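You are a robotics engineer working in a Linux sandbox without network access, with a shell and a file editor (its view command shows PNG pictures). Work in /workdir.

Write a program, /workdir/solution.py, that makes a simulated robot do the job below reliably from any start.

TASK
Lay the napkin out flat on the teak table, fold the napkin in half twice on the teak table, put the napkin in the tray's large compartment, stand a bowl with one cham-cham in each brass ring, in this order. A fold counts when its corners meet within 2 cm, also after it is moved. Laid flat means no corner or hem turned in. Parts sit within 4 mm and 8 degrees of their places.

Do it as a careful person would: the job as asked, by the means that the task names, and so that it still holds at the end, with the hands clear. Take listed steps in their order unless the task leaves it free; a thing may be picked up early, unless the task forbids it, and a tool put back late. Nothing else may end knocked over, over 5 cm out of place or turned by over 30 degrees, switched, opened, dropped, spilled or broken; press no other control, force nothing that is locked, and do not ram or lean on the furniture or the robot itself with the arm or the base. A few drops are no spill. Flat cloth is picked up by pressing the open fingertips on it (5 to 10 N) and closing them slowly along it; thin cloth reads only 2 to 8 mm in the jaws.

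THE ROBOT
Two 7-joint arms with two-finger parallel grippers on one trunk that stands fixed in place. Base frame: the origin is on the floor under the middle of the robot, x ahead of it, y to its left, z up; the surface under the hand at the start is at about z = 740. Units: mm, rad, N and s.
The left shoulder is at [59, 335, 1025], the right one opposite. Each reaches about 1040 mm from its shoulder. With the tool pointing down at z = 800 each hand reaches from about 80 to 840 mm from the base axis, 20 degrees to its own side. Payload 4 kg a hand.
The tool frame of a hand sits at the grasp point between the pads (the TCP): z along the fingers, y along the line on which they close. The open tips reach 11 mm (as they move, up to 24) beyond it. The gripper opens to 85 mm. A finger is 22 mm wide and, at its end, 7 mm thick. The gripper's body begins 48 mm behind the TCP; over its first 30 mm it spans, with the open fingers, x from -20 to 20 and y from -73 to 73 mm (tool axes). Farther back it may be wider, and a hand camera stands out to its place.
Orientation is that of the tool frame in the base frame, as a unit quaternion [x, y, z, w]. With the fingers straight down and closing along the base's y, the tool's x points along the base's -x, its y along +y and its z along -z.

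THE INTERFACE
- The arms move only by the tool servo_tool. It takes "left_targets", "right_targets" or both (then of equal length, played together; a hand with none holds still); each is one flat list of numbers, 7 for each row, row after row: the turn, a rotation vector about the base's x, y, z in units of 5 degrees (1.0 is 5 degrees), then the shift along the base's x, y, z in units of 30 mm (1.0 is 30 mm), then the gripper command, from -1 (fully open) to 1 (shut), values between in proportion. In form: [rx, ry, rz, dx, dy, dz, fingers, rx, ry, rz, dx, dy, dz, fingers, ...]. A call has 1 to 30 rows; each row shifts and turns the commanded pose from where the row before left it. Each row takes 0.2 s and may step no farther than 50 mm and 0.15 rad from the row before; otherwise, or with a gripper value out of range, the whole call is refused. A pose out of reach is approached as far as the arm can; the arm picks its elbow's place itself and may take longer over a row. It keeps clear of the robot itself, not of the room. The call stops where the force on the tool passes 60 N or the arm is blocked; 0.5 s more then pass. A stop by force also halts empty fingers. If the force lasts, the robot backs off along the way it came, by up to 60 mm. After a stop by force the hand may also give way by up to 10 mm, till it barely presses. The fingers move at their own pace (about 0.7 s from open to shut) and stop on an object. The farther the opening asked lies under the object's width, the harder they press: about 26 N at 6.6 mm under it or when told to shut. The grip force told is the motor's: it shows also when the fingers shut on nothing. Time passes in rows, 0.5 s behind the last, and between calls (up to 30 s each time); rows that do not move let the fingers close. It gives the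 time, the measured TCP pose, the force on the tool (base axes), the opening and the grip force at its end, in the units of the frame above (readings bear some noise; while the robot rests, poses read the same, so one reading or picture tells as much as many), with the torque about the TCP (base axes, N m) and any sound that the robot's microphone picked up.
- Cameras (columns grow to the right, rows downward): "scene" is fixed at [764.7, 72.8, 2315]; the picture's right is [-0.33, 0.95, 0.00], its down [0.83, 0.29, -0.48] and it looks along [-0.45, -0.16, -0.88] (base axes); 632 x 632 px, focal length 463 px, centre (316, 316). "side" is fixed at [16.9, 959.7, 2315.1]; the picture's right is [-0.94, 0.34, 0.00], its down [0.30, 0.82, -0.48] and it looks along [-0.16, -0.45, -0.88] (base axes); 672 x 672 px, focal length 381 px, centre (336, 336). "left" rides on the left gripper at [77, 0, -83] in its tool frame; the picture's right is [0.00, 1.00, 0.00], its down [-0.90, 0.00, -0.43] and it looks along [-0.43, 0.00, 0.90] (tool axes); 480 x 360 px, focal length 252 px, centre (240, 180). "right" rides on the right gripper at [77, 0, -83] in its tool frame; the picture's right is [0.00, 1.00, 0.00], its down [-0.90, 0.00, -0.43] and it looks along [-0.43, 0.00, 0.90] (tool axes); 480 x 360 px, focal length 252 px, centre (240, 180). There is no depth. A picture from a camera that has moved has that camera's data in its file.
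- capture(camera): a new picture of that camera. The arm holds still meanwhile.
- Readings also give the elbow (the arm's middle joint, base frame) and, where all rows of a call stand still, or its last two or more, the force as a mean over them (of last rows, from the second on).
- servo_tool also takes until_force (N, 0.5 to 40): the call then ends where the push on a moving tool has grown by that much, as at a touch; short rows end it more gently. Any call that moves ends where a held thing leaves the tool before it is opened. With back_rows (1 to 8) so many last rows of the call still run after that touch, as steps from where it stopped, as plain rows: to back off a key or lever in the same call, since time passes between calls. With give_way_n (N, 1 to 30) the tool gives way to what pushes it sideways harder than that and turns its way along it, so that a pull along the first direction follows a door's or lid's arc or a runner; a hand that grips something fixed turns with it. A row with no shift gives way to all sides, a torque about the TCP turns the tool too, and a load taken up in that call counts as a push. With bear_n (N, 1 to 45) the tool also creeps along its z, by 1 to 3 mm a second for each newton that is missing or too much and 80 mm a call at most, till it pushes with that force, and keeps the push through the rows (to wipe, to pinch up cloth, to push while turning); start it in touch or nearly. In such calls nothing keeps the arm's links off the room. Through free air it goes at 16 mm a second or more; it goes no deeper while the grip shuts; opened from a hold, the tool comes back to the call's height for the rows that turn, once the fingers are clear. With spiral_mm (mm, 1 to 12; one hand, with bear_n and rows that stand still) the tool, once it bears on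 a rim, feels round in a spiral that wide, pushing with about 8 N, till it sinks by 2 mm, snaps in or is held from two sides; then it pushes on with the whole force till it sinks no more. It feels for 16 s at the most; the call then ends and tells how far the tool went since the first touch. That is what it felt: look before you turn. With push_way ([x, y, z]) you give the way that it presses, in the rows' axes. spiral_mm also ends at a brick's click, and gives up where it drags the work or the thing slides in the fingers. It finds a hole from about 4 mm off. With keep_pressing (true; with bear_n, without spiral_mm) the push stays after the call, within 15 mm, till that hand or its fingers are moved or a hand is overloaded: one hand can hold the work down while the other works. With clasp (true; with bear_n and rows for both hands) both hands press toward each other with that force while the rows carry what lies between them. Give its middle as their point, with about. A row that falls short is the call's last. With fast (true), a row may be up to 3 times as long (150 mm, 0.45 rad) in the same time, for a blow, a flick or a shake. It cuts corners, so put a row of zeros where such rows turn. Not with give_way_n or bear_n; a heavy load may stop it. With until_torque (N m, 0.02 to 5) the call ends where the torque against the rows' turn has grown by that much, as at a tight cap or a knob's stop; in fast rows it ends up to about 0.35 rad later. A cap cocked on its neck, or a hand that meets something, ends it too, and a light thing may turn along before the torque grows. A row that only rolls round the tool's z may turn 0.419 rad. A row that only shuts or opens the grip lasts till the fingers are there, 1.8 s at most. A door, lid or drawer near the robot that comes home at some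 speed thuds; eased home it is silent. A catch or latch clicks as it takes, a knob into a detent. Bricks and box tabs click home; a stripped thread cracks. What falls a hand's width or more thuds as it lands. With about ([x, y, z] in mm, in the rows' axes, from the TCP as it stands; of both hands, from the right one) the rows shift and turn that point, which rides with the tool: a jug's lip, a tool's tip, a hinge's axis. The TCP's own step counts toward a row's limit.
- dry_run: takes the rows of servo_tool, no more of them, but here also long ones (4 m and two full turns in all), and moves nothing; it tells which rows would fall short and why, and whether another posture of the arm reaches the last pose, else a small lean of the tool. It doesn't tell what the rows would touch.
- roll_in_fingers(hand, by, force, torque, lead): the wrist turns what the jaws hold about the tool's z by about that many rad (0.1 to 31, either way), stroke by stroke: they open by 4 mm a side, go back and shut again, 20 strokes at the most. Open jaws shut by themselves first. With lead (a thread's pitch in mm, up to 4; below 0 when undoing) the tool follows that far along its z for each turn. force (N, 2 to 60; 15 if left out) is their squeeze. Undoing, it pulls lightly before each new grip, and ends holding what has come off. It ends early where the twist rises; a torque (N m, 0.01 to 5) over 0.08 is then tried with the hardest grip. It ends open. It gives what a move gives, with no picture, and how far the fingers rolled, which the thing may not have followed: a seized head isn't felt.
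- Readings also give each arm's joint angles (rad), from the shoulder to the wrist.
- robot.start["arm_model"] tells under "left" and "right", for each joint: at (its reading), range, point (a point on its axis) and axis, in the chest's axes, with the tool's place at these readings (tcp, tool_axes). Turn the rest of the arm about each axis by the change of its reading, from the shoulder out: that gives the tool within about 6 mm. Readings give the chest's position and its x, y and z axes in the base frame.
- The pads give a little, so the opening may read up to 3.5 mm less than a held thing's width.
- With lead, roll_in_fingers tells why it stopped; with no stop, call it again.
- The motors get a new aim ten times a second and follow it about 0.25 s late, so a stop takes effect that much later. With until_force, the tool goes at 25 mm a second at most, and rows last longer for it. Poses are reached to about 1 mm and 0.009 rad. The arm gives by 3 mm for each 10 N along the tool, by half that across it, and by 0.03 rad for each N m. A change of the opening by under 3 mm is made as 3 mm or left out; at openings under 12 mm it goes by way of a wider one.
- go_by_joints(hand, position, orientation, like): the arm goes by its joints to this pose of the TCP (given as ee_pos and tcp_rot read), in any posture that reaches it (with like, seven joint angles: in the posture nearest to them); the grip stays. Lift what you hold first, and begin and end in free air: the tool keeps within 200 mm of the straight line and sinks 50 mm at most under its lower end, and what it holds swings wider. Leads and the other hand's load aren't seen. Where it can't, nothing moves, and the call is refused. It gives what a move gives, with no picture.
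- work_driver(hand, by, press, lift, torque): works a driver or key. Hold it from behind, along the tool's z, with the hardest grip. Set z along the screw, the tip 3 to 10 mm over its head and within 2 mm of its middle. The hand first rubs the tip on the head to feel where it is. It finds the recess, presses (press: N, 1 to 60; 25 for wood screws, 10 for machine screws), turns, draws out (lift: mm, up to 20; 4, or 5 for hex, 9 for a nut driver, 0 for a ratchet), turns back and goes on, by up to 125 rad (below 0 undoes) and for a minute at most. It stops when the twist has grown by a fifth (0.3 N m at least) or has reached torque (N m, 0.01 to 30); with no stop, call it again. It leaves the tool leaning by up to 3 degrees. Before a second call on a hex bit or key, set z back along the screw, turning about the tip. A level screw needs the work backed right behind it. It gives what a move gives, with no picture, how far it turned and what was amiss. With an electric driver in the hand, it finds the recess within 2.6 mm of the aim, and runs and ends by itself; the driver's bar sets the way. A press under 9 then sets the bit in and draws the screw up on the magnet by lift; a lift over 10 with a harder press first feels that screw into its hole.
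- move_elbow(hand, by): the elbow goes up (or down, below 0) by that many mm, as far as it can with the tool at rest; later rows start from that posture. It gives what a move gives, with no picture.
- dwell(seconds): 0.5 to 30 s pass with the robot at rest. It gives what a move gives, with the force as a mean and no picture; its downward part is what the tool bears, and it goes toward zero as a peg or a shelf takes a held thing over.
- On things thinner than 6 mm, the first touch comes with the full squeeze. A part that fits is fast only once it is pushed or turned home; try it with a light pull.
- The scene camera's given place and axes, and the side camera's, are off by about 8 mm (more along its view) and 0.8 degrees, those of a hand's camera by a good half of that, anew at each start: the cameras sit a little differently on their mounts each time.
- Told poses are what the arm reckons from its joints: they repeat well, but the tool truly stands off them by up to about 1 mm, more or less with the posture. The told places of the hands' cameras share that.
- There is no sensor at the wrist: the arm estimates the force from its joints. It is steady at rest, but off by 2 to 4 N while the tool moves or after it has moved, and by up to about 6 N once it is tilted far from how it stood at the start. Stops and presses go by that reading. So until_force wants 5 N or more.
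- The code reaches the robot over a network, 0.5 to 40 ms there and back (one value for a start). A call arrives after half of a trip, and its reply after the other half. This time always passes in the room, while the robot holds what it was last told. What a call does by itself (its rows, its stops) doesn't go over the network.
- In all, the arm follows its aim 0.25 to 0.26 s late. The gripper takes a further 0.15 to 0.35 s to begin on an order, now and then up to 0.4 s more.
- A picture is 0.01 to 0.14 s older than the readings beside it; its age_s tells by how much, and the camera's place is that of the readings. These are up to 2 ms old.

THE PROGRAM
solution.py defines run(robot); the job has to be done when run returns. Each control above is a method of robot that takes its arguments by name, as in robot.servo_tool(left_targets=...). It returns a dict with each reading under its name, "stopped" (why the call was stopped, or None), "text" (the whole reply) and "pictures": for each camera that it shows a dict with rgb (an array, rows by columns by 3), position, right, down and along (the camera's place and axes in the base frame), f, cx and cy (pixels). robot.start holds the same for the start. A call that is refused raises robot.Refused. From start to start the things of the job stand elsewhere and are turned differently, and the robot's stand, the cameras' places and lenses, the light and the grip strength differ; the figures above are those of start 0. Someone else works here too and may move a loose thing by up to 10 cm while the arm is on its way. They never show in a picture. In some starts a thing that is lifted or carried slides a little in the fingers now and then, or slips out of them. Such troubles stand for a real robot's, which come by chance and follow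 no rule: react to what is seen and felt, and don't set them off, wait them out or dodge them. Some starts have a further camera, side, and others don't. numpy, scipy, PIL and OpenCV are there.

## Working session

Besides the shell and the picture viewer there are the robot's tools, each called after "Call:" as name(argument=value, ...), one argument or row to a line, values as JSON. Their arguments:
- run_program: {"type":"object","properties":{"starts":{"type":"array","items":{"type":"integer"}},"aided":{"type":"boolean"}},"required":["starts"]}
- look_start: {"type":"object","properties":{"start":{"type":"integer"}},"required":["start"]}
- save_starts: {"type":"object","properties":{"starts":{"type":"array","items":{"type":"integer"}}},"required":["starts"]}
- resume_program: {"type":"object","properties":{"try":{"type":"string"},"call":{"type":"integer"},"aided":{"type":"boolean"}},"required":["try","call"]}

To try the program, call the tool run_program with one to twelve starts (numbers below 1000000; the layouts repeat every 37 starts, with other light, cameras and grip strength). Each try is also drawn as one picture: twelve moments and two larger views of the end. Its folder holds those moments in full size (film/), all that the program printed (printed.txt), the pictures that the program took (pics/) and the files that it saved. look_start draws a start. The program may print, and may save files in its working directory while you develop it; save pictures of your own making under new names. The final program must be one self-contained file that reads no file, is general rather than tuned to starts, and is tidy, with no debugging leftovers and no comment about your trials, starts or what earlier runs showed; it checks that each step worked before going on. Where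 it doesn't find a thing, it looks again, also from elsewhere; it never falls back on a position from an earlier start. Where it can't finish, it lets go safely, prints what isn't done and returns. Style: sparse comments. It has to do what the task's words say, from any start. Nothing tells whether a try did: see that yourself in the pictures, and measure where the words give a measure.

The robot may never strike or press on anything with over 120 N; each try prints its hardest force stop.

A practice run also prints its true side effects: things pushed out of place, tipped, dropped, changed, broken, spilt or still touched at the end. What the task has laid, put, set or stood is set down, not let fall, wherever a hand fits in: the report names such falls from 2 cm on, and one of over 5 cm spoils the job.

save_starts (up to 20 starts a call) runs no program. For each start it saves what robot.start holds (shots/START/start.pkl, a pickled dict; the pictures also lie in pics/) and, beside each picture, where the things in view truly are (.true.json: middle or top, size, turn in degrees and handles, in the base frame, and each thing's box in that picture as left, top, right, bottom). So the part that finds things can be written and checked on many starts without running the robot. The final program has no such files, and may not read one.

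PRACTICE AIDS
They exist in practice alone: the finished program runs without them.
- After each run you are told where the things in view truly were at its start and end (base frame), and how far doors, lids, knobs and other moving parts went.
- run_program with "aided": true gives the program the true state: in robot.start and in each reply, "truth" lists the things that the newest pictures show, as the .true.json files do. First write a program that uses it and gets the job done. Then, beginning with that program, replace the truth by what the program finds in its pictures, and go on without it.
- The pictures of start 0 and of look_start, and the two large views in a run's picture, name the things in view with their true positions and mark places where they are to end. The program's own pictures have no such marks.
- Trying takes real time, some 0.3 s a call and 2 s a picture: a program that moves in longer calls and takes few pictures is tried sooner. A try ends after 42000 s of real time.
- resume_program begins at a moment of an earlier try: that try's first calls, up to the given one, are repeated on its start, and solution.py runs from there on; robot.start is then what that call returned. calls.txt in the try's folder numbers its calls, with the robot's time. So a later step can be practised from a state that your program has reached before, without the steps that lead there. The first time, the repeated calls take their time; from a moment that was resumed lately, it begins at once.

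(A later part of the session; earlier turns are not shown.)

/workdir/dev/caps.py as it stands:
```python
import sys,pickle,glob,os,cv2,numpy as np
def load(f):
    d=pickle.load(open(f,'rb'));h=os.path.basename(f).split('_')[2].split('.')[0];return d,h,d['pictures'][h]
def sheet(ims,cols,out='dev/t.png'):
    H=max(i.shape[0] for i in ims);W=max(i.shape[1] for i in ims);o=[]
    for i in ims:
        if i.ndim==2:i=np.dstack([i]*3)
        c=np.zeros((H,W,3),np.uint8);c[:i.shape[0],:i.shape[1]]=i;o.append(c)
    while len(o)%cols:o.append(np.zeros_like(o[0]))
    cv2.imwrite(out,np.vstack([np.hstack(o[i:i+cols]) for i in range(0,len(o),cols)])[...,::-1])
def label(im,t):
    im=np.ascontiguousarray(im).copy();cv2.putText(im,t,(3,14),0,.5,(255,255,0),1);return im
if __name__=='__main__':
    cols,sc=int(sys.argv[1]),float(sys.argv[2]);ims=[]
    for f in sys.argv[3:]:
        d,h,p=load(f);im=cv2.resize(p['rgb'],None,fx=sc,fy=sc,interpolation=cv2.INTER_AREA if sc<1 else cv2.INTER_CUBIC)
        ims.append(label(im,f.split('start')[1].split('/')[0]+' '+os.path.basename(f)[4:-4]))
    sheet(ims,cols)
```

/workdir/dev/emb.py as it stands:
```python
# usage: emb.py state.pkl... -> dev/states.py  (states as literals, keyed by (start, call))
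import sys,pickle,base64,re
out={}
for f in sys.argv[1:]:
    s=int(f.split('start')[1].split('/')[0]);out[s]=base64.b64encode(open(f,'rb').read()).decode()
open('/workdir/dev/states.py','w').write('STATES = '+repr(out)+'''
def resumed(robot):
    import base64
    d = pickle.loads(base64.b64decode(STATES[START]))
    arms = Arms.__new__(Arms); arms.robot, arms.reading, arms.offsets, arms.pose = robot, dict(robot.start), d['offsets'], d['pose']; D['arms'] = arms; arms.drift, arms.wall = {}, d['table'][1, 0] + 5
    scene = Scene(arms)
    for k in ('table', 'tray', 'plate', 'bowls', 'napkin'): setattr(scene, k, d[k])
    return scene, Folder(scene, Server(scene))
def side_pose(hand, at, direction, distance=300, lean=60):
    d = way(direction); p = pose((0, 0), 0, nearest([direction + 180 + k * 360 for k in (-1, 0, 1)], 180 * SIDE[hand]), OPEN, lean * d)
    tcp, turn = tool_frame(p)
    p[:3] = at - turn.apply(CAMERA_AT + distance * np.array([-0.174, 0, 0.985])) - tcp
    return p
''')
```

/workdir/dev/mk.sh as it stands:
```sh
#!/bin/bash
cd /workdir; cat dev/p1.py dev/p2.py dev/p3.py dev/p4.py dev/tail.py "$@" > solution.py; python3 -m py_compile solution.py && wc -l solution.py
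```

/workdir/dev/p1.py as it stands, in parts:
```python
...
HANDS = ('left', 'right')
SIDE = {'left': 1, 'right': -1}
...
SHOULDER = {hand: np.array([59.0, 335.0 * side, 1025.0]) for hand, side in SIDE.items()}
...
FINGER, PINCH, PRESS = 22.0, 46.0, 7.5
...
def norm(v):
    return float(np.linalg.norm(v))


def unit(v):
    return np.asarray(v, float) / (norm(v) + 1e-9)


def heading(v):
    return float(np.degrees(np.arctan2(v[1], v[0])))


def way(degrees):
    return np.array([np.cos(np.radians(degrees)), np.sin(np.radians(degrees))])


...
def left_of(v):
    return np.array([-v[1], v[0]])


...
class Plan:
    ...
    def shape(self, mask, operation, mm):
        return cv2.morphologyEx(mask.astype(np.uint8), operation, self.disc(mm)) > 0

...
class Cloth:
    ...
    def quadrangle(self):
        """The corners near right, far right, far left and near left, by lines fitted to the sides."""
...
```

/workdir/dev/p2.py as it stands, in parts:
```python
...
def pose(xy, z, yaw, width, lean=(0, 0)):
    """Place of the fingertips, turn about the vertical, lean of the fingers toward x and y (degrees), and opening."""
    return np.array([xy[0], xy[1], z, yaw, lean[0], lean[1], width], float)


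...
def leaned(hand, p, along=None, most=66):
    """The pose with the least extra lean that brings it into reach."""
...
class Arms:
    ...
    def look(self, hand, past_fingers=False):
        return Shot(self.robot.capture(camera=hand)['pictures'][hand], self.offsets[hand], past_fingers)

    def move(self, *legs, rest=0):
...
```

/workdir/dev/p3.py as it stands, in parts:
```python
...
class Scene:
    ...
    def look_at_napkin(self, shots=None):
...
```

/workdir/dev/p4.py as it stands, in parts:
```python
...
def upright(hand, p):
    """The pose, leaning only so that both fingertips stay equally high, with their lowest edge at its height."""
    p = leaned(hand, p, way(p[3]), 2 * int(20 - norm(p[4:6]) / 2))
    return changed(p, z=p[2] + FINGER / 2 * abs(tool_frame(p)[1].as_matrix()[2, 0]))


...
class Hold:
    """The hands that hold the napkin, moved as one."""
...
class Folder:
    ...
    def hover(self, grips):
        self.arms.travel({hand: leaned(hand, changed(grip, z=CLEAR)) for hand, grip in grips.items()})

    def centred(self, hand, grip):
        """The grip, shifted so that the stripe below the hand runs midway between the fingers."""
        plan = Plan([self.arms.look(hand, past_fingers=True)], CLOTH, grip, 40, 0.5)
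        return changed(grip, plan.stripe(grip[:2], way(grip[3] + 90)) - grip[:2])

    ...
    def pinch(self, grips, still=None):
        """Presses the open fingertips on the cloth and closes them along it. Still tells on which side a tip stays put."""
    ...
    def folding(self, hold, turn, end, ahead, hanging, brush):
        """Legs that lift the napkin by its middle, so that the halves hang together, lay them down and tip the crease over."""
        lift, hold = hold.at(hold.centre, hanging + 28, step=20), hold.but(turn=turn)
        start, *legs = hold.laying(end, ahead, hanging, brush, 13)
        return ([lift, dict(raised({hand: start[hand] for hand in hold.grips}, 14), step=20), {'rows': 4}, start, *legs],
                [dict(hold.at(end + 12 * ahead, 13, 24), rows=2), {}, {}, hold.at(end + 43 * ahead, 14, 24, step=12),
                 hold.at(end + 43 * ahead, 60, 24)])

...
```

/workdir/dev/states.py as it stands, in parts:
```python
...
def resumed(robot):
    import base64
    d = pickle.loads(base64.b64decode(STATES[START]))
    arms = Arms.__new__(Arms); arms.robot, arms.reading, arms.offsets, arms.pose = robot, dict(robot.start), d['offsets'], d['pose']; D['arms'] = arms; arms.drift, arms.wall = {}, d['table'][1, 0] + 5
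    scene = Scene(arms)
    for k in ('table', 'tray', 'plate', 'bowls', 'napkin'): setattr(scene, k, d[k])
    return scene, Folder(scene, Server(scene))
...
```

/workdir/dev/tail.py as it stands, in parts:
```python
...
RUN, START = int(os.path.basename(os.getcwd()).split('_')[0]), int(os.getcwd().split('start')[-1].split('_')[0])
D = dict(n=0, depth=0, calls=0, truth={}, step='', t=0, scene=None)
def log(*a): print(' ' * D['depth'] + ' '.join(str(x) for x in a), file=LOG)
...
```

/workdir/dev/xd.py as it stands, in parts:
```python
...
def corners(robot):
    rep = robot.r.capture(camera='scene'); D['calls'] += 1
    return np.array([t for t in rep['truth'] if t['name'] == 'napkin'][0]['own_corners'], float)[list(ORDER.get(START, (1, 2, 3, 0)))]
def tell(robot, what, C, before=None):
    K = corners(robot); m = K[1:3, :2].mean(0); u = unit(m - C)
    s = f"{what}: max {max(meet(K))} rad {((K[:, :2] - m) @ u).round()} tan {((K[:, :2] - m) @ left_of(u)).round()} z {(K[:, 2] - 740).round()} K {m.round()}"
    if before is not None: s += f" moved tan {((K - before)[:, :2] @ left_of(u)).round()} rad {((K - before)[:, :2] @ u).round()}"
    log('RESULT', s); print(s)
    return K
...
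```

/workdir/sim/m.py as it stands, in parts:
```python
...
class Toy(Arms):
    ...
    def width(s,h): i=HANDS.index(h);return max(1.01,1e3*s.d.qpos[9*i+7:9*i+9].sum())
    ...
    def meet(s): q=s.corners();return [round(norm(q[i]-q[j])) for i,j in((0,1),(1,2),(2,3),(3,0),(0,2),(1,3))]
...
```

Call:
resume_program(
  try="058_start562",
  call=84,
  aided=true,
)

```text
start 562: the program ran to its end; ended at 190 s after 25 calls; force stops 0; side effects: gu napkin is still touched; picture: runs/061_start562/film.png
truly, at the start (base frame, mm): napkin middle [377.0, -29.0, 766.0], its own corners [[459.0, -96.0, 741.0], [426.0, 4.0, 741.0], [397.0, 89.0, 746.0], [271.0, -101.0, 741.0]], 27% lying open; teak table top [483.0, 8.0, 740.0], turned 90.0 degrees; tray's large compartment top [434.0, -300.0, 744.0], turned 90.0 degrees; steel katori bowl middle [255.0, 422.0, 754.0], turned -137.0 degrees; coconut cham-cham middle [427.0, 290.0, 755.0], turned 157.0 degrees; steel katori bowl middle [242.0, 170.0, 754.0], turned 152.0 degrees; coconut cham-cham middle [405.0, 239.0, 755.0], turned 157.0 degrees; sweets plate middle [416.0, 265.0, 748.0], turned 67.0 degrees; chrome bezel middle [515.0, 572.0, 743.0], turned -90.0 degrees; stove knob middle [605.0, 575.0, 751.0], turned -55.0 degrees; teal tray middle [383.0, -300.0, 749.0], turned -90.0 degrees; large brass crown middle [405.0, 605.0, 747.0], turned -90.0 degrees; blue spill dish middle [552.0, 700.0, 747.0], turned -90.0 degrees
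truly, at the end (base frame, mm): napkin middle [367.0, -40.0, 743.0], its own corners [[367.0, 59.0, 741.0], [376.0, 62.0, 743.0], [339.0, 71.0, 741.0], [335.0, 59.0, 742.0]], 28% lying open; teak table top [483.0, 8.0, 740.0], turned 90.0 degrees; tray's large compartment top [434.0, -300.0, 744.0], turned 90.0 degrees; steel katori bowl middle [255.0, 422.0, 754.0], turned -137.0 degrees; coconut cham-cham middle [427.0, 290.0, 755.0], turned 157.0 degrees; steel katori bowl middle [348.0, 385.0, 754.0], turned 153.0 degrees; coconut cham-cham middle [405.0, 239.0, 755.0], turned 157.0 degrees; teal tray middle [383.0, -300.0, 749.0], turned -90.0 degrees; large brass crown middle [405.0, 605.0, 747.0], turned -90.0 degrees; burner body middle [405.0, 725.0, 754.0], turned -90.0 degrees; sweets plate middle [416.0, 265.0, 748.0], turned 67.0 degrees; chrome bezel middle [515.0, 572.0, 743.0], turned -90.0 degrees; blue spill dish middle [552.0, 700.0, 747.0], turned -90.0 degrees; stove knob middle [605.0, 575.0, 751.0], turned -55.0 degrees; table stove middle [485.0, 910.0, 775.0], turned -90.0 degrees
start: max 41 rad [-11.   5.  -5. -12.] tan [-38.  -3.   3. -28.] z [3. 1. 1. 1.] K [380.  62.]
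[ 384.6 -154.9]
  slid 10.4 deg: max 41 rad [-11.   6.  -6. -12.] tan [-38.  -3.   3. -29.] z [5. 1. 1. 1.] K [340.  56.] moved tan [37. 41. 38. 36.] rad [10.  3.  2.  8.]
dressed i40 F4 w0: max 41 rad [-10.   5.  -5. -12.] tan [-38.  -3.   3. -29.] z [3. 1. 1. 1.] K [340.  56.] moved tan [37. 41. 38. 36.] rad [11.  3.  2.  8.]
EXC Trouble('stopped in row 2 (right hand): the held thing left the tool; the commanded pose is now the measured one')
```

```bash
cd /workdir; cut -c1-220 runs/061_start562/log.txt | tail -40; python3 dev/f2.py 2 520 '.*' 'runs/061_start562'
```

```text
 #17 cap_004_right_look_at_napkin.pkl
= cloth [377.7 -47.3] area 0.293 True flat False rect [166.6 187. ] quad [[266, -67], [393, -162], [499, -42], [350, 78]] [([270, -72], 0.57, 0.1), ([389, -157], 0.75, -0.13), ([495, -45], 0.85, 0.4), ([380, 53], 0.43, 0
= TRUE [[371, 50, 741], [380, 54, 743], [342, 61, 741], [339, 50, 741]] 0.29 766.0 meet [10, 39, 11, 32, 31, 41]
#18 servo 180.8 l [ 299.4  619.6 1041. ] F[-0.2  2.5  0. ] w84.9/0.0 r [ 434.  -102.1  862.8] F[ 0.3 -1.  -1.1] w39.6/0.2  
> pinch {'right': array([ 431.7, -100.1,  741.9, -131.4,   -5.2,    4.6,   40. ])} {'right': array([-0.7,  0.7])}
 #19 servo 182.1 r [ 433.1 -101.8  790.1] F[-0.4 -0.7 -1.5] w39.6/0.0  
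 #20 servo 183.7 r [ 434.8 -102.4  765. ] F[ 0.  -1.9  7.1] w39.9/0.5  
 #21 servo 186.0 r [420.1 -88.7 765.3] F[ 2.7 -2.9  4. ] w7.5/4.9  
 #22 servo 187.1 r [420.1 -88.7 765.3] F[ 2.8 -2.9  4.1] w7.5/4.7  
 #23 servo 188.2 r [420.1 -88.7 765.3] F[ 2.9 -2.8  3.9] w7.5/4.9  
 #24 servo 189.3 r [420.1 -88.7 765.3] F[ 2.9 -2.9  3.9] w7.5/4.6  
 #25 servo 190.3 r [419.2 -88.7 770.4] F[ 0.1 -1.1 -1.9] w2.1/26.1 stopped in row 2 (right hand): the held thing left the tool; the commanded pose is now the measured one 
 TROUBLE stopped in row 2 (right hand): the held thing left the tool; the commanded pose is now the measured one
Traceback (most recent call last):
  File "solution.py", line 1432, in run
    try: globals().get('trial', _run)(Proxy(robot))
         ~~~~~~~~~~~~~~~~~~~~~~~~~~~~^^^^^^^^^^^^^^
  File "solution.py", line 1497, in trial
    settle(f, cloth, robot)
    ~~~~~~^^^^^^^^^^^^^^^^^
  File "solution.py", line 1486, in settle
    f.pinch(grips, {hand: left_of(crease)})
    ~~~~~~~^^^^^^^^^^^^^^^^^^^^^^^^^^^^^^^^
  File "solution.py", line 1404, in g
    try: r = f(s, *a, **k)
             ~^^^^^^^^^^^^
  File "solution.py", line 1087, in pinch
    arms.move(raised(legs[-1], 8, step=8), rest=1)
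    ~~~~~~~~~^^^^^^^^^^^^^^^^^^^^^^^^^^^^^^^^^^^^^
  File "solution.py", line 518, in move
    self.play(path[first:first + 31])
    ~~~~~~~~~^^^^^^^^^^^^^^^^^^^^^^^^
  File "solution.py", line 531, in play
    self.follow(path[-1], self.robot.servo_tool, **rows)
    ~~~~~~~~~~~^^^^^^^^^^^^^^^^^^^^^^^^^^^^^^^^^^^^^^^^^
  File "solution.py", line 541, in follow
    raise Trouble(self.reading['stopped'] or 'a hand fell short')
<run_path>.Trouble: stopped in row 2 (right hand): the held thing left the tool; the commanded pose is now the measured one

real 193
```

View /workdir/dev/t.png

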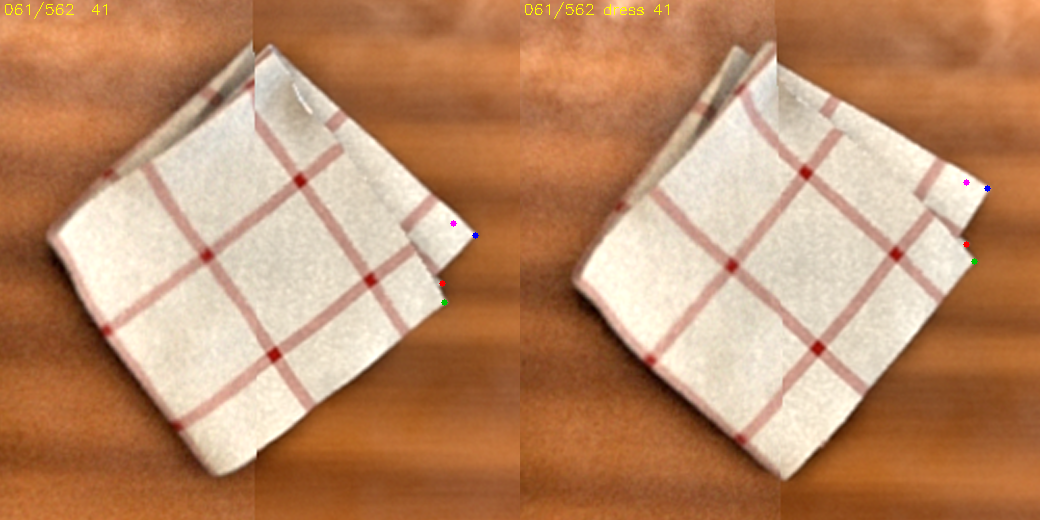

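```bash
cd /workdir; for r in 049 050 051 052 054; do echo == $r; grep RESULT runs/${r}_start522/log.txt | cut -c1-170; done; ls runs/051_start522/ runs/051_start522/film; cat dev/caps.py
```

```text
== 049
RESULT start [[518, -231, 741], [506, 81, 742], [502, 92, 741], [513, -226, 741]] [45.2, 61.6]
RESULT ridge [[488, -214, 741], [485, 69, 742], [480, 81, 741], [487, -211, 741]] [2.4, 61.6]
RESULT astride [[487, -212, 741], [484, 67, 742], [480, 79, 741], [487, -209, 741]] [2.4, 59.6]
RESULT closed [[496, -195, 742], [497, 38, 741], [493, 56, 741], [494, -194, 741]] [2.4, 3.2]
RESULT hung [[81, 3, 47], [65, 6, 57], [55, 2, 36], [68, 0, 40]] [2.4, 3.2]
RESULT laid [[101, 80, 0], [87, 93, 0], [78, 114, 0], [83, 100, 0]] [2.4, 3.2]
RESULT free [[101, 79, 0], [86, 92, 1], [76, 111, 1], [82, 99, 0]] [24.4, 23.9]
== 050
RESULT start [[518, -231, 741], [506, 81, 742], [502, 92, 741], [513, -226, 741]] [45.2, 45.2]
RESULT ridge [[497, -224, 741], [493, 78, 742], [488, 89, 741], [497, -221, 741]] [2.4, 45.2]
RESULT closed [[522, -191, 741], [512, 48, 741], [506, 68, 741], [515, -194, 741]] [2.4, 2.8]
RESULT hung [[88, -19, 35], [81, 2, 41], [75, 6, 21], [72, -13, 19]] [2.4, 2.8]
RESULT laid [[88, 118, 0], [85, 115, 1], [81, 136, 1], [72, 135, 0]] [2.4, 2.8]
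RESULT free [[88, 113, 0], [85, 111, 1], [81, 131, 1], [73, 130, 0]] [24.4, 23.9]
== 051
RESULT start [[518, -231, 741], [506, 81, 742], [502, 92, 741], [513, -226, 741]] [45.2, 70.4]
RESULT ridge [[487, -214, 741], [484, 69, 742], [479, 81, 741], [487, -211, 741]] [2.4, 70.4]
RESULT astride [[487, -214, 741], [484, 69, 742], [479, 81, 741], [487, -211, 741]] [2.4, 70.4]
RESULT closed [[495, -199, 742], [489, 58, 742], [484, 70, 741], [494, -197, 741]] [2.4, 12.5]
RESULT hung [[74, -17, 42], [71, -6, 44], [76, -8, 30], [79, -19, 43]] [2.4, 12.5]
RESULT laid [[75, 109, 0], [83, 119, 4], [84, 131, 0], [77, 118, 1]] [2.4, 12.5]
RESULT free [[75, 105, 0], [88, 99, 1], [86, 118, 2], [77, 114, 1]] [24.4, 24.4]
== 052
RESULT start [[518, -231, 741], [506, 81, 742], [502, 92, 741], [513, -226, 741]] [45.2, 70.4]
RESULT ridge [[483, -218, 741], [484, 73, 742], [478, 84, 741], [483, -214, 741]] [2.4, 70.4]
RESULT closed [[486, -209, 742], [485, 69, 742], [479, 80, 741], [486, -206, 741]] [2.4, 40.0]
RESULT hung [[74, -42, 43], [55, -26, 42], [50, -30, 27], [75, -30, 41]] [2.4, 11.2]
RESULT laid [[89, 108, 0], [86, 114, 1], [64, 135, 0], [77, 115, 1]] [2.4, 11.2]
RESULT free [[89, 108, 0], [85, 116, 0], [63, 134, 0], [77, 114, 1]] [24.4, 24.4]
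== 054
RESULT start [[518, -231, 741], [506, 81, 742], [502, 92, 741], [513, -226, 741]] [46.3, 71.3]
RESULT ridge [[488, -216, 741], [482, 66, 743], [480, 78, 741], [488, -212, 741]] [2.8, 71.3]
RESULT closed [[496, -199, 742], [485, 55, 743], [484, 66, 741], [494, -196, 741]] [2.8, 11.6]
RESULT hung [[61, -31, 41], [55, 7, 45], [58, 5, 29], [68, -24, 40]] [2.8, 11.6]
RESULT laid [[78, 110, 0], [76, 114, 3], [80, 129, 0], [74, 117, 0]] [2.8, 11.6]
RESULT free [[79, 105, 0], [82, 95, 3], [78, 124, 0], [75, 112, 0]] [23.9, 23.7]
runs/051_start522/:
calls.txt
cap_000_left_look_at_napkin.pkl
cap_001_right_look_at_napkin.pkl
cap_002_left_centred.pkl
cap_003_right_centred.pkl
cap_004_right_.pkl
cap_005_right_.pkl
cap_006_right_.pkl
cap_007_left_look_at_napkin.pkl
cap_008_right_look_at_napkin.pkl
cloth_01.pkl
cloth_02.pkl
film
film.png
log.txt
pics
printed.txt
solution.py

runs/051_start522/film:
00_90s.png
01_96s.png
02_96s.png
03_107s.png
04_113s.png
05_115s.png
06_124s.png
07_124s.png
08_129s.png
09_134s.png
10_136s.png
11_141s.png
import sys,pickle,glob,os,cv2,numpy as np
def load(f):
    d=pickle.load(open(f,'rb'));h=os.path.basename(f).split('_')[2].split('.')[0];return d,h,d['pictures'][h]
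def sheet(ims,cols,out='dev/t.png'):
    H=max(i.shape[0] for i in ims);W=max(i.shape[1] for i in ims);o=[]
    for i in ims:
        if i.ndim==2:i=np.dstack([i]*3)
        c=np.zeros((H,W,3),np.uint8);c[:i.shape[0],:i.shape[1]]=i;o.append(c)
    while len(o)%cols:o.append(np.zeros_like(o[0]))
    cv2.imwrite(out,np.vstack([np.hstack(o[i:i+cols]) for i in range(0,len(o),cols)])[...,::-1])
def label(im,t):
    im=np.ascontiguousarray(im).copy();cv2.putText(im,t,(3,14),0,.5,(255,255,0),1);return im
if __name__=='__main__':
    cols,sc=int(sys.argv[1]),float(sys.argv[2]);ims=[]
    for f in sys.argv[3:]:
        d,h,p=load(f);im=cv2.resize(p['rgb'],None,fx=sc,fy=sc,interpolation=cv2.INTER_AREA if sc<1 else cv2.INTER_CUBIC)
        ims.append(label(im,f.split('start')[1].split('/')[0]+' '+os.path.basename(f)[4:-4]))
    sheet(ims,cols)
```

```bash
cd /workdir
python3 - <<'E'
import re
s=open('dev/p4.py').read()
s=s.replace("p = leaned(hand, p, way(p[3]), 2 * int(20 - norm(p[4:6]) / 2))","p = leaned(hand, p, way(p[3]), 2 * max(0, int(20 - norm(p[4:6]) / 2)))")
open('dev/p4.py','w').write(s)
E
ls runs/058_start562/state*; python3 dev/emb.py runs/058_start562/state_67_fold_second.pkl runs/058_start558/state_54_fold_second.pkl runs/058_start566/state_50_fold_second.pkl
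cat > dev/x19.py <<'E'
def hung(robot, what, hand):
    K = corners(robot); p = D['arms'].pose[hand]
    s = f"{what}: max {max(meet(K))} x {(K[:, 0] - p[0]).round()} y {(K[:, 1] - p[1]).round()} z {(K[:, 2] - p[2]).round()} w {D['arms'].width(hand)}"
    log('RESULT', s); print(s)
def fold2(f, cloth, robot, inset=14, lean=45, pitch=42, hanging=200, brush=80, W=PINCH, shift=60):
    arms = f.arms
    near_right, far_right, far_left, near_left = cloth.quadrangle()
    out = left_of(unit(near_right + far_right - far_left - near_left))
    spot, end = (near_right + near_left) / 2 + inset * out, np.array([f.front + 100, f.scene.tray[1, 1] + 72])
    options = []
    for hand in HANDS:
        with contextlib.suppress(Trouble):
            grip = f.grip(hand, spot, heading(out) + 180 * SIDE[hand], W, lean * out)
            tipped = pose(spot + shift * out, 0, grip[3], 0, grip[4:6] - pitch * out)
            moves = f.folding(Hold({hand: tipped}), -heading(out), end, way(-90), hanging, brush)
            options.append((-abs(spot[1] - SHOULDER[hand][1]), hand, grip, moves))
    _, hand, grip, moves = min(options, key=lambda option: option[0])
    f.hover({hand: grip})
    grip = f.centred(hand, grip); print(hand, grip)
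    f.pinch({hand: grip}); hung(robot, 'pinched', hand); arms.look(hand)
    f.scene.napkin = end + (0, 80)
    arms.move(*moves[0][:3]); hung(robot, 'hung', hand)
    arms.move(*moves[0][3:]); tell(robot, 'laid', end)
    arms.move(*moves[1]); tell(robot, 'free', end - (0, 15))
    D['last'] = 'fold2'
def trial(robot):
    scene, f = resumed(robot)
    V = RUN - 62; D['tag'] = f' V{V}'
    cloth = scene.look_at_napkin()
    fold2(f, cloth, robot, **[dict(inset=14, lean=45, pitch=42), dict(inset=12, lean=28, pitch=38), dict(inset=4, lean=8, pitch=30, hanging=205)][V])
    cloth = scene.look_at_napkin()
E
dev/mk.sh dev/states.py dev/xd.py dev/x19.py
```

```text
runs/058_start562/state_31_spread.pkl
runs/058_start562/state_52_fold_first.pkl
runs/058_start562/state_67_fold_second.pkl
runs/058_start562/state_84_serve.pkl
1522 solution.py
```

Call:
resume_program(
  try="058_start562",
  call=67,
  aided=true,
)

```text
start 562: the program ran to its end; ended at 156 s after 22 calls; force stops 0; side effects: none; picture: runs/062_start562/film.png
truly, at the start (base frame, mm): napkin middle [377.0, -29.0, 766.0], its own corners [[459.0, -96.0, 741.0], [426.0, 4.0, 741.0], [397.0, 89.0, 746.0], [271.0, -101.0, 741.0]], 27% lying open; teak table top [483.0, 8.0, 740.0], turned 90.0 degrees; tray's large compartment top [434.0, -300.0, 744.0], turned 90.0 degrees; steel katori bowl middle [255.0, 422.0, 754.0], turned -137.0 degrees; coconut cham-cham middle [427.0, 290.0, 755.0], turned 157.0 degrees; steel katori bowl middle [242.0, 170.0, 754.0], turned 152.0 degrees; coconut cham-cham middle [405.0, 239.0, 755.0], turned 157.0 degrees; sweets plate middle [416.0, 265.0, 748.0], turned 67.0 degrees; chrome bezel middle [515.0, 572.0, 743.0], turned -90.0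 degrees; stove knob middle [605.0, 575.0, 751.0], turned -55.0 degrees; teal tray middle [383.0, -300.0, 749.0], turned -90.0 degrees; large brass crown middle [405.0, 605.0, 747.0], turned -90.0 degrees; blue spill dish middle [552.0, 700.0, 747.0], turned -90.0 degrees
truly, at the end (base frame, mm): napkin middle [407.0, -40.0, 745.0], its own corners [[422.0, 60.0, 741.0], [429.0, 59.0, 745.0], [416.0, 71.0, 744.0], [416.0, 63.0, 742.0]], 26% lying open; teak table top [483.0, 8.0, 740.0], turned 90.0 degrees; tray's large compartment top [434.0, -300.0, 744.0], turned 90.0 degrees; steel katori bowl middle [255.0, 422.0, 754.0], turned -137.0 degrees; coconut cham-cham middle [427.0, 290.0, 755.0], turned 157.0 degrees; steel katori bowl middle [348.0, 385.0, 754.0], turned 153.0 degrees; coconut cham-cham middle [405.0, 239.0, 755.0], turned 157.0 degrees; teal tray middle [383.0, -300.0, 749.0], turned -90.0 degrees; sweets plate middle [416.0, 265.0, 748.0], turned 67.0 degrees
left [338.5  -4.2 749.2 184.3  44.9   3.3  46. ]
pinched: max 320 x [114. 111. 136. 136.] y [ 154.  168. -146. -151.] z [-29. -31. -31. -31.] w 2.1
hung: max 27 x [ 5. -5.  0.  4.] y [37. 38. 18. 13.] z [-197. -209. -208. -209.] w 2.1
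laid: max 18 rad [-7.  4. -4. -6.] tan [-15.   0.  -0.  -7.] z [5. 5. 2. 1.] K [416.  69.]
free: max 18 rad [-7.  4. -4. -7.] tan [-14.   0.  -0.  -7.] z [5. 4. 2. 1.] K [416.  67.]
```

Call:
resume_program(
  try="058_start562",
  call=67,
  aided=true,
)

```text
start 562: the program ran to its end; ended at 146 s after 9 calls; force stops 0; side effects: gu napkin is still touched; picture: runs/063_start562/film.png
truly, at the start (base frame, mm): napkin middle [377.0, -29.0, 766.0], its own corners [[459.0, -96.0, 741.0], [426.0, 4.0, 741.0], [397.0, 89.0, 746.0], [271.0, -101.0, 741.0]], 27% lying open; teak table top [483.0, 8.0, 740.0], turned 90.0 degrees; tray's large compartment top [434.0, -300.0, 744.0], turned 90.0 degrees; steel katori bowl middle [255.0, 422.0, 754.0], turned -137.0 degrees; coconut cham-cham middle [427.0, 290.0, 755.0], turned 157.0 degrees; steel katori bowl middle [242.0, 170.0, 754.0], turned 152.0 degrees; coconut cham-cham middle [405.0, 239.0, 755.0], turned 157.0 degrees; sweets plate middle [416.0, 265.0, 748.0], turned 67.0 degrees; chrome bezel middle [515.0, 572.0, 743.0], turned -90.0 degrees; stove knob middle [605.0, 575.0, 751.0], turned -55.0 degrees; teal tray middle [383.0, -300.0, 749.0], turned -90.0 degrees; large brass crown middle [405.0, 605.0, 747.0], turned -90.0 degrees; blue spill dish middle [552.0, 700.0, 747.0], turned -90.0 degrees
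truly, at the end (base frame, mm): napkin middle [405.0, -3.0, 742.0], its own corners [[493.0, -158.0, 741.0], [466.0, 152.0, 742.0], [462.0, 165.0, 741.0], [488.0, -152.0, 741.0]], 51% lying open; teak table top [483.0, 8.0, 740.0], turned 90.0 degrees; tray's large compartment top [434.0, -300.0, 744.0], turned 90.0 degrees; steel katori bowl middle [255.0, 422.0, 754.0], turned -137.0 degrees; coconut cham-cham middle [427.0, 290.0, 755.0], turned 157.0 degrees; steel katori bowl middle [348.0, 385.0, 754.0], turned 153.0 degrees; coconut cham-cham middle [405.0, 239.0, 755.0], turned 157.0 degrees; sweets plate middle [416.0, 265.0, 748.0], turned 67.0 degrees; teal tray middle [383.0, -300.0, 749.0], turned -90.0 degrees
left [336.6  -3.6 746.6 184.3  27.9   2.1  46. ]
EXC Trouble('the fingers do not hold the cloth')
```

Call:
resume_program(
  try="058_start562",
  call=67,
  aided=true,
)

```text
start 562: the program ran to its end; ended at 140 s after 9 calls; force stops 0; side effects: gu napkin is still touched; picture: runs/064_start562/film.png
truly, at the start (base frame, mm): napkin middle [377.0, -29.0, 766.0], its own corners [[459.0, -96.0, 741.0], [426.0, 4.0, 741.0], [397.0, 89.0, 746.0], [271.0, -101.0, 741.0]], 27% lying open; teak table top [483.0, 8.0, 740.0], turned 90.0 degrees; tray's large compartment top [434.0, -300.0, 744.0], turned 90.0 degrees; steel katori bowl middle [255.0, 422.0, 754.0], turned -137.0 degrees; coconut cham-cham middle [427.0, 290.0, 755.0], turned 157.0 degrees; steel katori bowl middle [242.0, 170.0, 754.0], turned 152.0 degrees; coconut cham-cham middle [405.0, 239.0, 755.0], turned 157.0 degrees; sweets plate middle [416.0, 265.0, 748.0], turned 67.0 degrees; chrome bezel middle [515.0, 572.0, 743.0],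 turned -90.0 degrees; stove knob middle [605.0, 575.0, 751.0], turned -55.0 degrees; teal tray middle [383.0, -300.0, 749.0], turned -90.0 degrees; large brass crown middle [405.0, 605.0, 747.0], turned -90.0 degrees; blue spill dish middle [552.0, 700.0, 747.0], turned -90.0 degrees
truly, at the end (base frame, mm): napkin middle [405.0, -3.0, 742.0], its own corners [[491.0, -158.0, 741.0], [466.0, 152.0, 742.0], [462.0, 165.0, 741.0], [487.0, -151.0, 741.0]], 51% lying open; teak table top [483.0, 8.0, 740.0], turned 90.0 degrees; tray's large compartment top [434.0, -300.0, 744.0], turned 90.0 degrees; steel katori bowl middle [255.0, 422.0, 754.0], turned -137.0 degrees; coconut cham-cham middle [427.0, 290.0, 755.0], turned 157.0 degrees; steel katori bowl middle [348.0, 385.0, 754.0], turned 153.0 degrees; coconut cham-cham middle [405.0, 239.0, 755.0], turned 157.0 degrees; sweets plate middle [416.0, 265.0, 748.0], turned 67.0 degrees; teal tray middle [383.0, -300.0, 749.0], turned -90.0 degrees
left [328.6  -4.2 742.9 184.3   8.    0.6  46. ]
EXC Trouble('the fingers do not hold the cloth')
```

```bash
cd /workdir; for r in 062 063 064; do grep -E "servo|real" runs/${r}_start562/log.txt | cut -c1-150 | sed -n '3,9p;$p'; done; python3 dev/caps.py 3 0.9 runs/062_start562/cap_00[23]* runs/063_start562/cap_002*; cp dev/t.png dev/t1.png; python3 dev/f2.py 2 420 '.*' 'runs/062_start562'; python3 -c "
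import cv2,numpy as np
a=cv2.imread('dev/t1.png');b=cv2.imread('dev/t.png');W=max(a.shape[1],b.shape[1])
cv2.imwrite('dev/t.png',np.vstack([np.pad(x,((0,0),(0,W-x.shape[1]),(0,0))) for x in (a,b)]))"
```

```text
 #6 servo 132.7 l [323.3  -4.7 789.6] F[-1.4 -0.3 -0.7] w47.1/0.0  
 #7 servo 134.2 l [323.8  -4.6 763.9] F[-2.8 -0.9  8.4] w44.7/1.7  
 #8 servo 138.0 l [322.2  -5.7 765.9] F[-1.8  1.8  6.2] w2.1/28.5  
 #9 servo 138.9 l [322.4  -6.  770.9] F[-1.4  0.5 -0.1] w2.1/28.9  
 #10 servo 139.9 l [322.3  -5.5 788.5] F[-0.9  0.1 -0.3] w2.1/29.0  
#13 servo 145.1 l [398.7 139.6 993.8] F[-1.9  1.6  0.3] w2.1/29.3  
#15 servo 149.8 l [ 399.  -125.1  778.7] F[-1.5  1.4  1.8] w2.1/28.8  
real 335
 #6 servo 129.6 l [325.8  -4.2 790.9] F[-2.2  1.2 -0.5] w45.3/0.1  
 #7 servo 131.5 l [326.6  -4.7 764.3] F[-2.5  0.3  0.9] w45.3/0.0  
 #8 servo 145.1 l [325.1  -4.7 766.1] F[-2.8  0.5  8.3] w0.0/13.3  
 #9 servo 146.0 l [325.8  -4.5 771.4] F[-2.2  1.7 -0.1] w0.0/12.6  
real 192
real 192
 #6 servo 128.8 l [326.2  -4.  789.3] F[-1.6  1.3  0.8] w45.3/0.1  
 #7 servo 130.3 l [326.   -5.2 762.9] F[-0.1  1.8  2.5] w45.6/0.1  
 #8 servo 139.4 l [324.9  -3.6 765. ] F[-2.3  2.3  8.2] w0.0/9.9  
 #9 servo 140.3 l [325.2  -4.9 770.1] F[-0.6  1.3 -2.8] w0.0/10.5  
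real 125
real 125
```

View /workdir/dev/t.png

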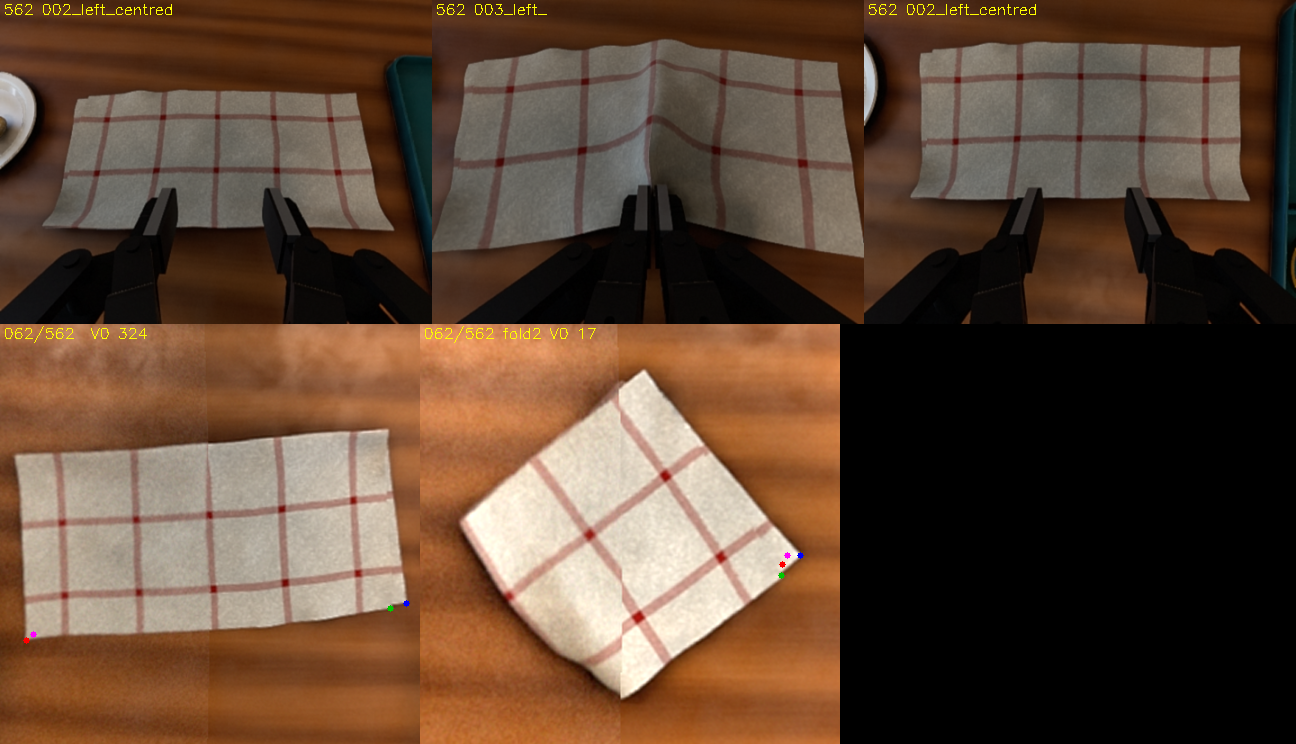

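```bash
cd /workdir; cat dev/t17.py; cat dev/off.py; cat > dev/t21.py <<'E'
import glob,pickle,numpy as np,sys,re
np.set_printoptions(precision=0,suppress=True,linewidth=220)
for r in sorted(glob.glob('runs/04[578]*')+glob.glob('runs/058*')):
    Q=[l for l in open(r+'/log.txt') if l.lstrip().startswith('= cloth')]
    for f,l in zip(sorted(glob.glob(r+'/cloth_*.pkl')),Q):
        a=pickle.load(open(f,'rb'));ar=float(re.search(r'area (\S+)',l)[1])
        if ar>0.94 and a['truth']:
            q=np.array(eval(re.search(r'quad (\[\[.*?\]\])',l)[1]));K=np.array(a['truth'][0]['own_corners'])[:,:2]
            print(r[5:].replace('_start','/'),a['after'].ljust(10),ar,'flat True' in l,'gap',np.array([np.linalg.norm(a['outline']-c,axis=1).min() for c in q]),'true',np.array([np.linalg.norm(K-c,axis=1).min() for c in q]),'id',[int(np.linalg.norm(K-c,axis=1).argmin()) for c in q])
E
python3 dev/t21.py
```

```text
src=open('/workdir/dev/t15.py').read().split('for tx,ty')[0];exec(src)
import json
class FakeArms(Arms):
    def __init__(s): s.pose={h:aside(h) for h in HANDS};s.reading={h+'_joint angles':[0]*7 for h in HANDS};s.reset();s.drift={}
    def reset(s): s.gap=999;s.lean=0;s.step=0;s.rows=0;s.bad=0;s.low=0
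    def width(s,h): return 2.0
    def force(s,h): return np.array([0,0,7.5*(s.pose[h][2]<746)])
    def play(s,path):
        s.rows+=len(path)+1.5
        for a,b in zip(path,path[1:]):
            s.pose.update(b);s.reading.update({h+'_ee_pos':tool_frame(p)[0] for h,p in b.items()});s.gap=min(s.gap,gap(s.pose))
            for h in b:
                s.step=max(s.step,norm(tool_frame(a[h])[0]-tool_frame(b[h])[0]),50/.15*(tool_frame(a[h])[1]*tool_frame(b[h])[1].inv()).magnitude())
                if b[h][6]<60: s.lean=max(s.lean,norm(b[h][4:6]));s.low=max(s.low,norm(b[h][4:6])*(b[h][2]<755))
                tcp,turn=tool_frame(b[h]);s.bad=max(s.bad,norm(tcp-WRIST*turn.apply([0,0,1])-SHOULDER[h]))
class Rect:
    def __init__(s,c,hx,hy): s.centre=np.array(c,float);s.q=s.centre+np.array([(-hx,-hy),(hx,-hy),(hx,hy),(-hx,hy)])
    def quadrangle(s): return s.q
    def stripe(s,p,a): return p
    def tips(s): return {'left':Corner(0,s.q[3],way(-90),way(0)),'right':Corner(1,s.q[0],way(0),way(90))}
class Diamond(Rect):
    def __init__(s,c): s.centre=np.array(c,float);s.q=s.centre+np.array([(0,-112),(112,0),(0,112),(-112,0)])
_fold=Folder.fold
def fold(s,grips,moves,c):
    if len(grips)==1:
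        h,=grips;print('    ',h,grips[h][4:6].round(),[l[h][4:6].round().astype(int).tolist() for l in moves[0] if h in l][::2])
    _fold(s,grips,moves,c)
Folder.fold=fold
tables=set()
for k in range(37):
    d=json.load(open(glob.glob(f'/workdir/shots/{k}/pics/*scene*.true.json')[0]));d=d if isinstance(d,list) else d['things']
    tables|={tuple((t.get('centre') or t.get('top'))[:2]) for t in d if t['name']=='teak table'}
for c in sorted(tables):
    c=np.array(c);arms=FakeArms();sc=Scene(arms);sc.table=c+np.outer((-.5,.5),TABLE_SIZE);sc.tray=c+(-100,-308)+np.outer((-.5,.5),TRAY_SIZE);sc.plate=c+(0,260);sc.bowls=[]
    arms.wall=sc.table[1,0]+5;f=Folder(sc,None);f.centred=lambda h,g:g;out=[];flat=Rect(f.middle,155,155)
    f.stretch=lambda half,xy,h:by_corners(114)
    def draw(h):
        f.pinch_corners({h:f.corner_grips(flat.tips())[h]});f.draw_out(h)
    for name,job in dict(s0=lambda:f.spread(f.corner_grips(flat.tips()),0),sR=lambda:f.spread(f.corner_grips(flat.tips()),-90),sL=lambda:f.spread(f.corner_grips(flat.tips()),90),
        dL=lambda:draw('left'),dR=lambda:draw('right'),f1=lambda:f.fold_first(flat),f2=lambda:f.fold_second(Rect((max(f.front+50,500-.65*(335-abs(f.lane)))+55,f.lane),80,158)),st=lambda:f.stow(Diamond((f.front+100,sc.tray[1,1]+150)))).items():
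        if len(sys.argv)>1 and name not in sys.argv: continue
        sc.look_pair=None;arms.travel({h:view(h,np.array([f.middle[0],f.lane+95*sd,TABLE]),340,90*sd) for h,sd in SIDE.items()});arms.reset()
        try: job();out.append(f'{name} g{arms.gap:.0f} l{arms.lean:.0f}/{arms.low:.0f}'+(f' STEP{arms.step:.0f}' if arms.step>49.5 else '')+(f' FAR{arms.bad:.0f}' if arms.bad>726 else ''))
        except Exception as e: out.append(f'{name} X {str(e)[-22:]}')
    print(c.astype(int),'|'.join(out))
import sys;sys.path.insert(0,'/workdir/dev')
from vt import *
for p in ('p2','p3','p4'): exec(open(f'/workdir/dev/{p}.py').read())
def folder(run):
    d=pickle.load(open(sorted(glob.glob(run+'/state_*.pkl'))[0],'rb'));sc=Scene(None)
    for k in ('table','tray','plate','bowls','napkin'): setattr(sc,k,d[k])
    return Folder(sc,None)
045/454 spread0 V0 1.015 False gap [ 2. 20.  1.  2.] true [ 1. 38.  3.  2.] id [2, 3, 0, 1]
047/485 spread0    1.032 True gap [3. 1. 8. 4.] true [4. 4. 7. 2.] id [3, 0, 1, 2]
047/486 spread0    0.959 False gap [4. 7. 3. 8.] true [ 4.  7. 18. 16.] id [0, 1, 2, 3]
047/486 spread0    1.016 False gap [3. 7. 4. 2.] true [3. 7. 4. 5.] id [0, 1, 2, 3]
047/486 spread90   1.009 True gap [0. 4. 8. 5.] true [7. 4. 4. 2.] id [3, 0, 1, 2]
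047/491 spread-90  0.955 False gap [ 3. 25.  6.  3.] true [ 4. 37.  8.  4.] id [0, 1, 2, 3]
047/491 spread0    0.995 False gap [ 2.  6. 30.  8.] true [ 4.  6. 40.  5.] id [0, 1, 2, 3]
047/491 spread0    1.007 False gap [ 4.  6. 11. 18.] true [ 6.  6. 14. 20.] id [0, 1, 2, 3]
047/491 spread0    1.032 True gap [ 8.  6. 14.  4.] true [11. 10. 16. 13.] id [1, 2, 3, 0]
047/495 spread0    1.011 True gap [2. 0. 7. 5.] true [4. 3. 4. 4.] id [3, 0, 1, 2]
047/496 spread0    1.025 True gap [2. 1. 4. 3.] true [2. 0. 5. 1.] id [3, 0, 1, 2]
047/497 spread0    0.993 False gap [ 0. 12.  1.  4.] true [ 3. 27.  4.  5.] id [2, 3, 0, 1]
047/497 spread90   0.995 False gap [1. 1. 9. 4.] true [ 6. 13.  5.  5.] id [1, 2, 3, 0]
047/497 spread0    1.027 True gap [0. 3. 6. 5.] true [4. 0. 2. 6.] id [1, 2, 3, 0]
047/498 spread0    0.977 False gap [ 3.  1. 45.  2.] true [ 3.  7. 88.  3.] id [3, 0, 1, 2]
047/498 spread0    1.018 False gap [ 1.  3. 15.  2.] true [ 5.  7. 24.  2.] id [3, 0, 1, 2]
047/498 spread90   1.013 False gap [ 1.  2.  2. 17.] true [ 7.  4.  4. 30.] id [2, 3, 0, 1]
047/498 spread-90  0.982 False gap [ 3.  6. 27.  1.] true [ 2.  5. 54.  1.] id [3, 0, 1, 2]
047/498 spread0    1.018 False gap [ 3.  4. 20.  2.] true [ 4.  6. 32.  2.] id [3, 0, 1, 2]
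047/499 spread0    0.972 False gap [6. 5. 7. 3.] true [5. 5. 7. 8.] id [3, 0, 1, 2]
047/499 spread-90  1.015 True gap [0. 8. 1. 7.] true [5. 7. 3. 9.] id [0, 1, 2, 3]
047/500 spread0    1.019 False gap [ 0. 18.  1.  8.] true [ 2. 26.  3.  9.] id [0, 1, 2, 3]
047/500 spread0    1.036 False gap [ 2. 18.  2.  3.] true [ 2. 25.  3.  4.] id [0, 1, 2, 3]
047/500 spread-90  1.025 True gap [ 7.  5. 10.  2.] true [ 7.  5. 16.  6.] id [1, 2, 3, 0]
047/501 spread90   0.99 False gap [ 2. 49.  5. 17.] true [ 2. 74.  7. 27.] id [2, 3, 0, 1]
047/501 spread-90  0.941 False gap [13. 11.  9.  4.] true [18. 57. 28.  4.] id [3, 0, 1, 2]
047/501 spread0    0.998 False gap [14.  3. 22. 10.] true [19.  2. 36. 38.] id [3, 0, 1, 2]
047/501 spread90   0.984 False gap [14. 41.  6.  8.] true [40. 61.  9.  9.] id [2, 3, 0, 1]
047/505 spread0    1.02 True gap [2. 6. 9. 1.] true [4. 2. 7. 2.] id [0, 1, 2, 3]
048/522 spread0    1.018 True gap [2. 0. 7. 4.] true [1. 3. 5. 4.] id [3, 0, 1, 2]
048/523 spread0    1.007 False gap [ 2.  7. 15.  4.] true [ 0.  8. 33.  5.] id [1, 2, 3, 0]
048/523 spread0    1.009 True gap [ 1.  6.  2. 11.] true [17. 11. 12.  9.] id [1, 2, 3, 0]
048/526 spread0    1.038 True gap [1. 7. 2. 2.] true [3. 4. 1. 4.] id [0, 1, 2, 3]
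048/528 spread-90  0.941 False gap [ 3. 27. 20. 10.] true [ 0. 47. 23. 15.] id [0, 1, 2, 3]
048/528 spread0    1.027 True gap [3. 5. 7. 2.] true [ 1.  2. 10.  4.] id [0, 1, 2, 3]
048/531 spread0    1.021 True gap [2. 0. 7. 5.] true [1. 3. 7. 4.] id [3, 0, 1, 2]
048/532 spread0    1.026 True gap [0. 0. 6. 1.] true [2. 2. 5. 2.] id [3, 0, 1, 2]
048/535 spread0    1.028 True gap [2. 6. 6. 2.] true [2. 5. 9. 0.] id [0, 1, 2, 3]
048/538 spread0    1.003 True gap [1. 4. 6. 5.] true [5. 4. 5. 5.] id [3, 0, 1, 2]
048/539 spread0    1.043 True gap [1. 5. 1. 2.] true [ 9. 10.  1.  1.] id [0, 1, 2, 3]
048/540 spread0    1.023 False gap [ 4. 23.  2.  2.] true [ 4. 37.  1.  4.] id [0, 1, 2, 3]
048/540 spread0    1.018 False gap [ 4. 23.  3.  1.] true [ 6. 38.  1.  5.] id [0, 1, 2, 3]
048/540 spread90   1.022 False gap [ 0.  4. 20.  4.] true [ 4.  2. 36.  3.] id [3, 0, 1, 2]
048/541 spread0    1.011 False gap [ 2. 19.  5.  3.] true [ 5. 26.  4.  3.] id [0, 1, 2, 3]
048/544 spread0    1.022 True gap [ 3.  2. 12.  2.] true [ 2.  4. 19.  5.] id [1, 2, 3, 0]
058/556 spread0    0.946 False gap [ 5.  1. 20.  3.] true [ 2.  4. 42. 28.] id [3, 0, 1, 2]
058/556 spread0    1.019 False gap [ 3.  1. 14.  1.] true [ 2.  5. 26.  6.] id [3, 0, 1, 2]
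058/556 spread90   1.002 False gap [10. 17.  2. 15.] true [11. 24.  3. 22.] id [2, 3, 0, 1]
058/556 spread-90  0.994 False gap [ 6.  1. 16.  2.] true [ 4.  3. 31.  4.] id [3, 0, 1, 2]
058/557 spread0    1.025 False gap [2. 4. 6. 1.] true [2. 2. 8. 3.] id [0, 1, 2, 3]
058/557 spread0    1.02 False gap [1. 5. 4. 1.] true [2. 2. 8. 6.] id [0, 1, 2, 3]
058/557 spread-90  1.016 True gap [6. 4. 2. 6.] true [6. 1. 2. 3.] id [1, 2, 3, 0]
058/558 spread0    1.015 True gap [2. 1. 9. 2.] true [4. 2. 7. 2.] id [3, 0, 1, 2]
058/561 spread0    1.035 False gap [ 3.  0. 16.  1.] true [ 4.  5. 28.  4.] id [3, 0, 1, 2]
058/561 spread0    1.042 False gap [ 3.  0. 18.  1.] true [ 5.  4. 30.  3.] id [3, 0, 1, 2]
058/561 spread90   1.038 False gap [ 7.  1.  2. 16.] true [ 9.  4.  8. 29.] id [2, 3, 0, 1]
058/561 spread-90  1.021 False gap [ 3. 24. 16.  3.] true [ 3. 43. 30.  5.] id [3, 0, 1, 2]
058/561 spread0    1.056 False gap [ 1.  1. 15.  1.] true [ 3.  3. 28.  4.] id [3, 0, 1, 2]
058/562 spread0    1.03 True gap [1. 1. 7. 3.] true [1. 1. 6. 1.] id [3, 0, 1, 2]
058/564 spread-90  0.988 False gap [1. 7. 3. 5.] true [3. 5. 5. 5.] id [0, 1, 2, 3]
058/564 spread0    1.018 True gap [4. 7. 4. 6.] true [4. 4. 5. 7.] id [0, 1, 2, 3]
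058/566 spread0    1.033 True gap [4. 1. 6. 2.] true [7. 6. 7. 3.] id [3, 0, 1, 2]
058/567 spread0    1.025 False gap [ 3. 16.  1.  4.] true [ 3. 25.  9.  1.] id [0, 1, 2, 3]
058/567 spread0    1.024 True gap [2. 6. 2. 2.] true [2. 7. 8. 4.] id [0, 1, 2, 3]
058/580 spread0    1.013 True gap [2. 2. 0. 4.] true [13.  6.  2.  4.] id [2, 3, 0, 1]
058/582 spread0    1.023 True gap [3. 0. 8. 1.] true [6. 1. 6. 1.] id [3, 0, 1, 2]
058/584 spread0    1.013 True gap [3. 0. 7. 2.] true [4. 1. 4. 2.] id [3, 0, 1, 2]
058/585 spread0    1.025 True gap [5. 1. 5. 4.] true [8. 3. 4. 4.] id [3, 0, 1, 2]
```

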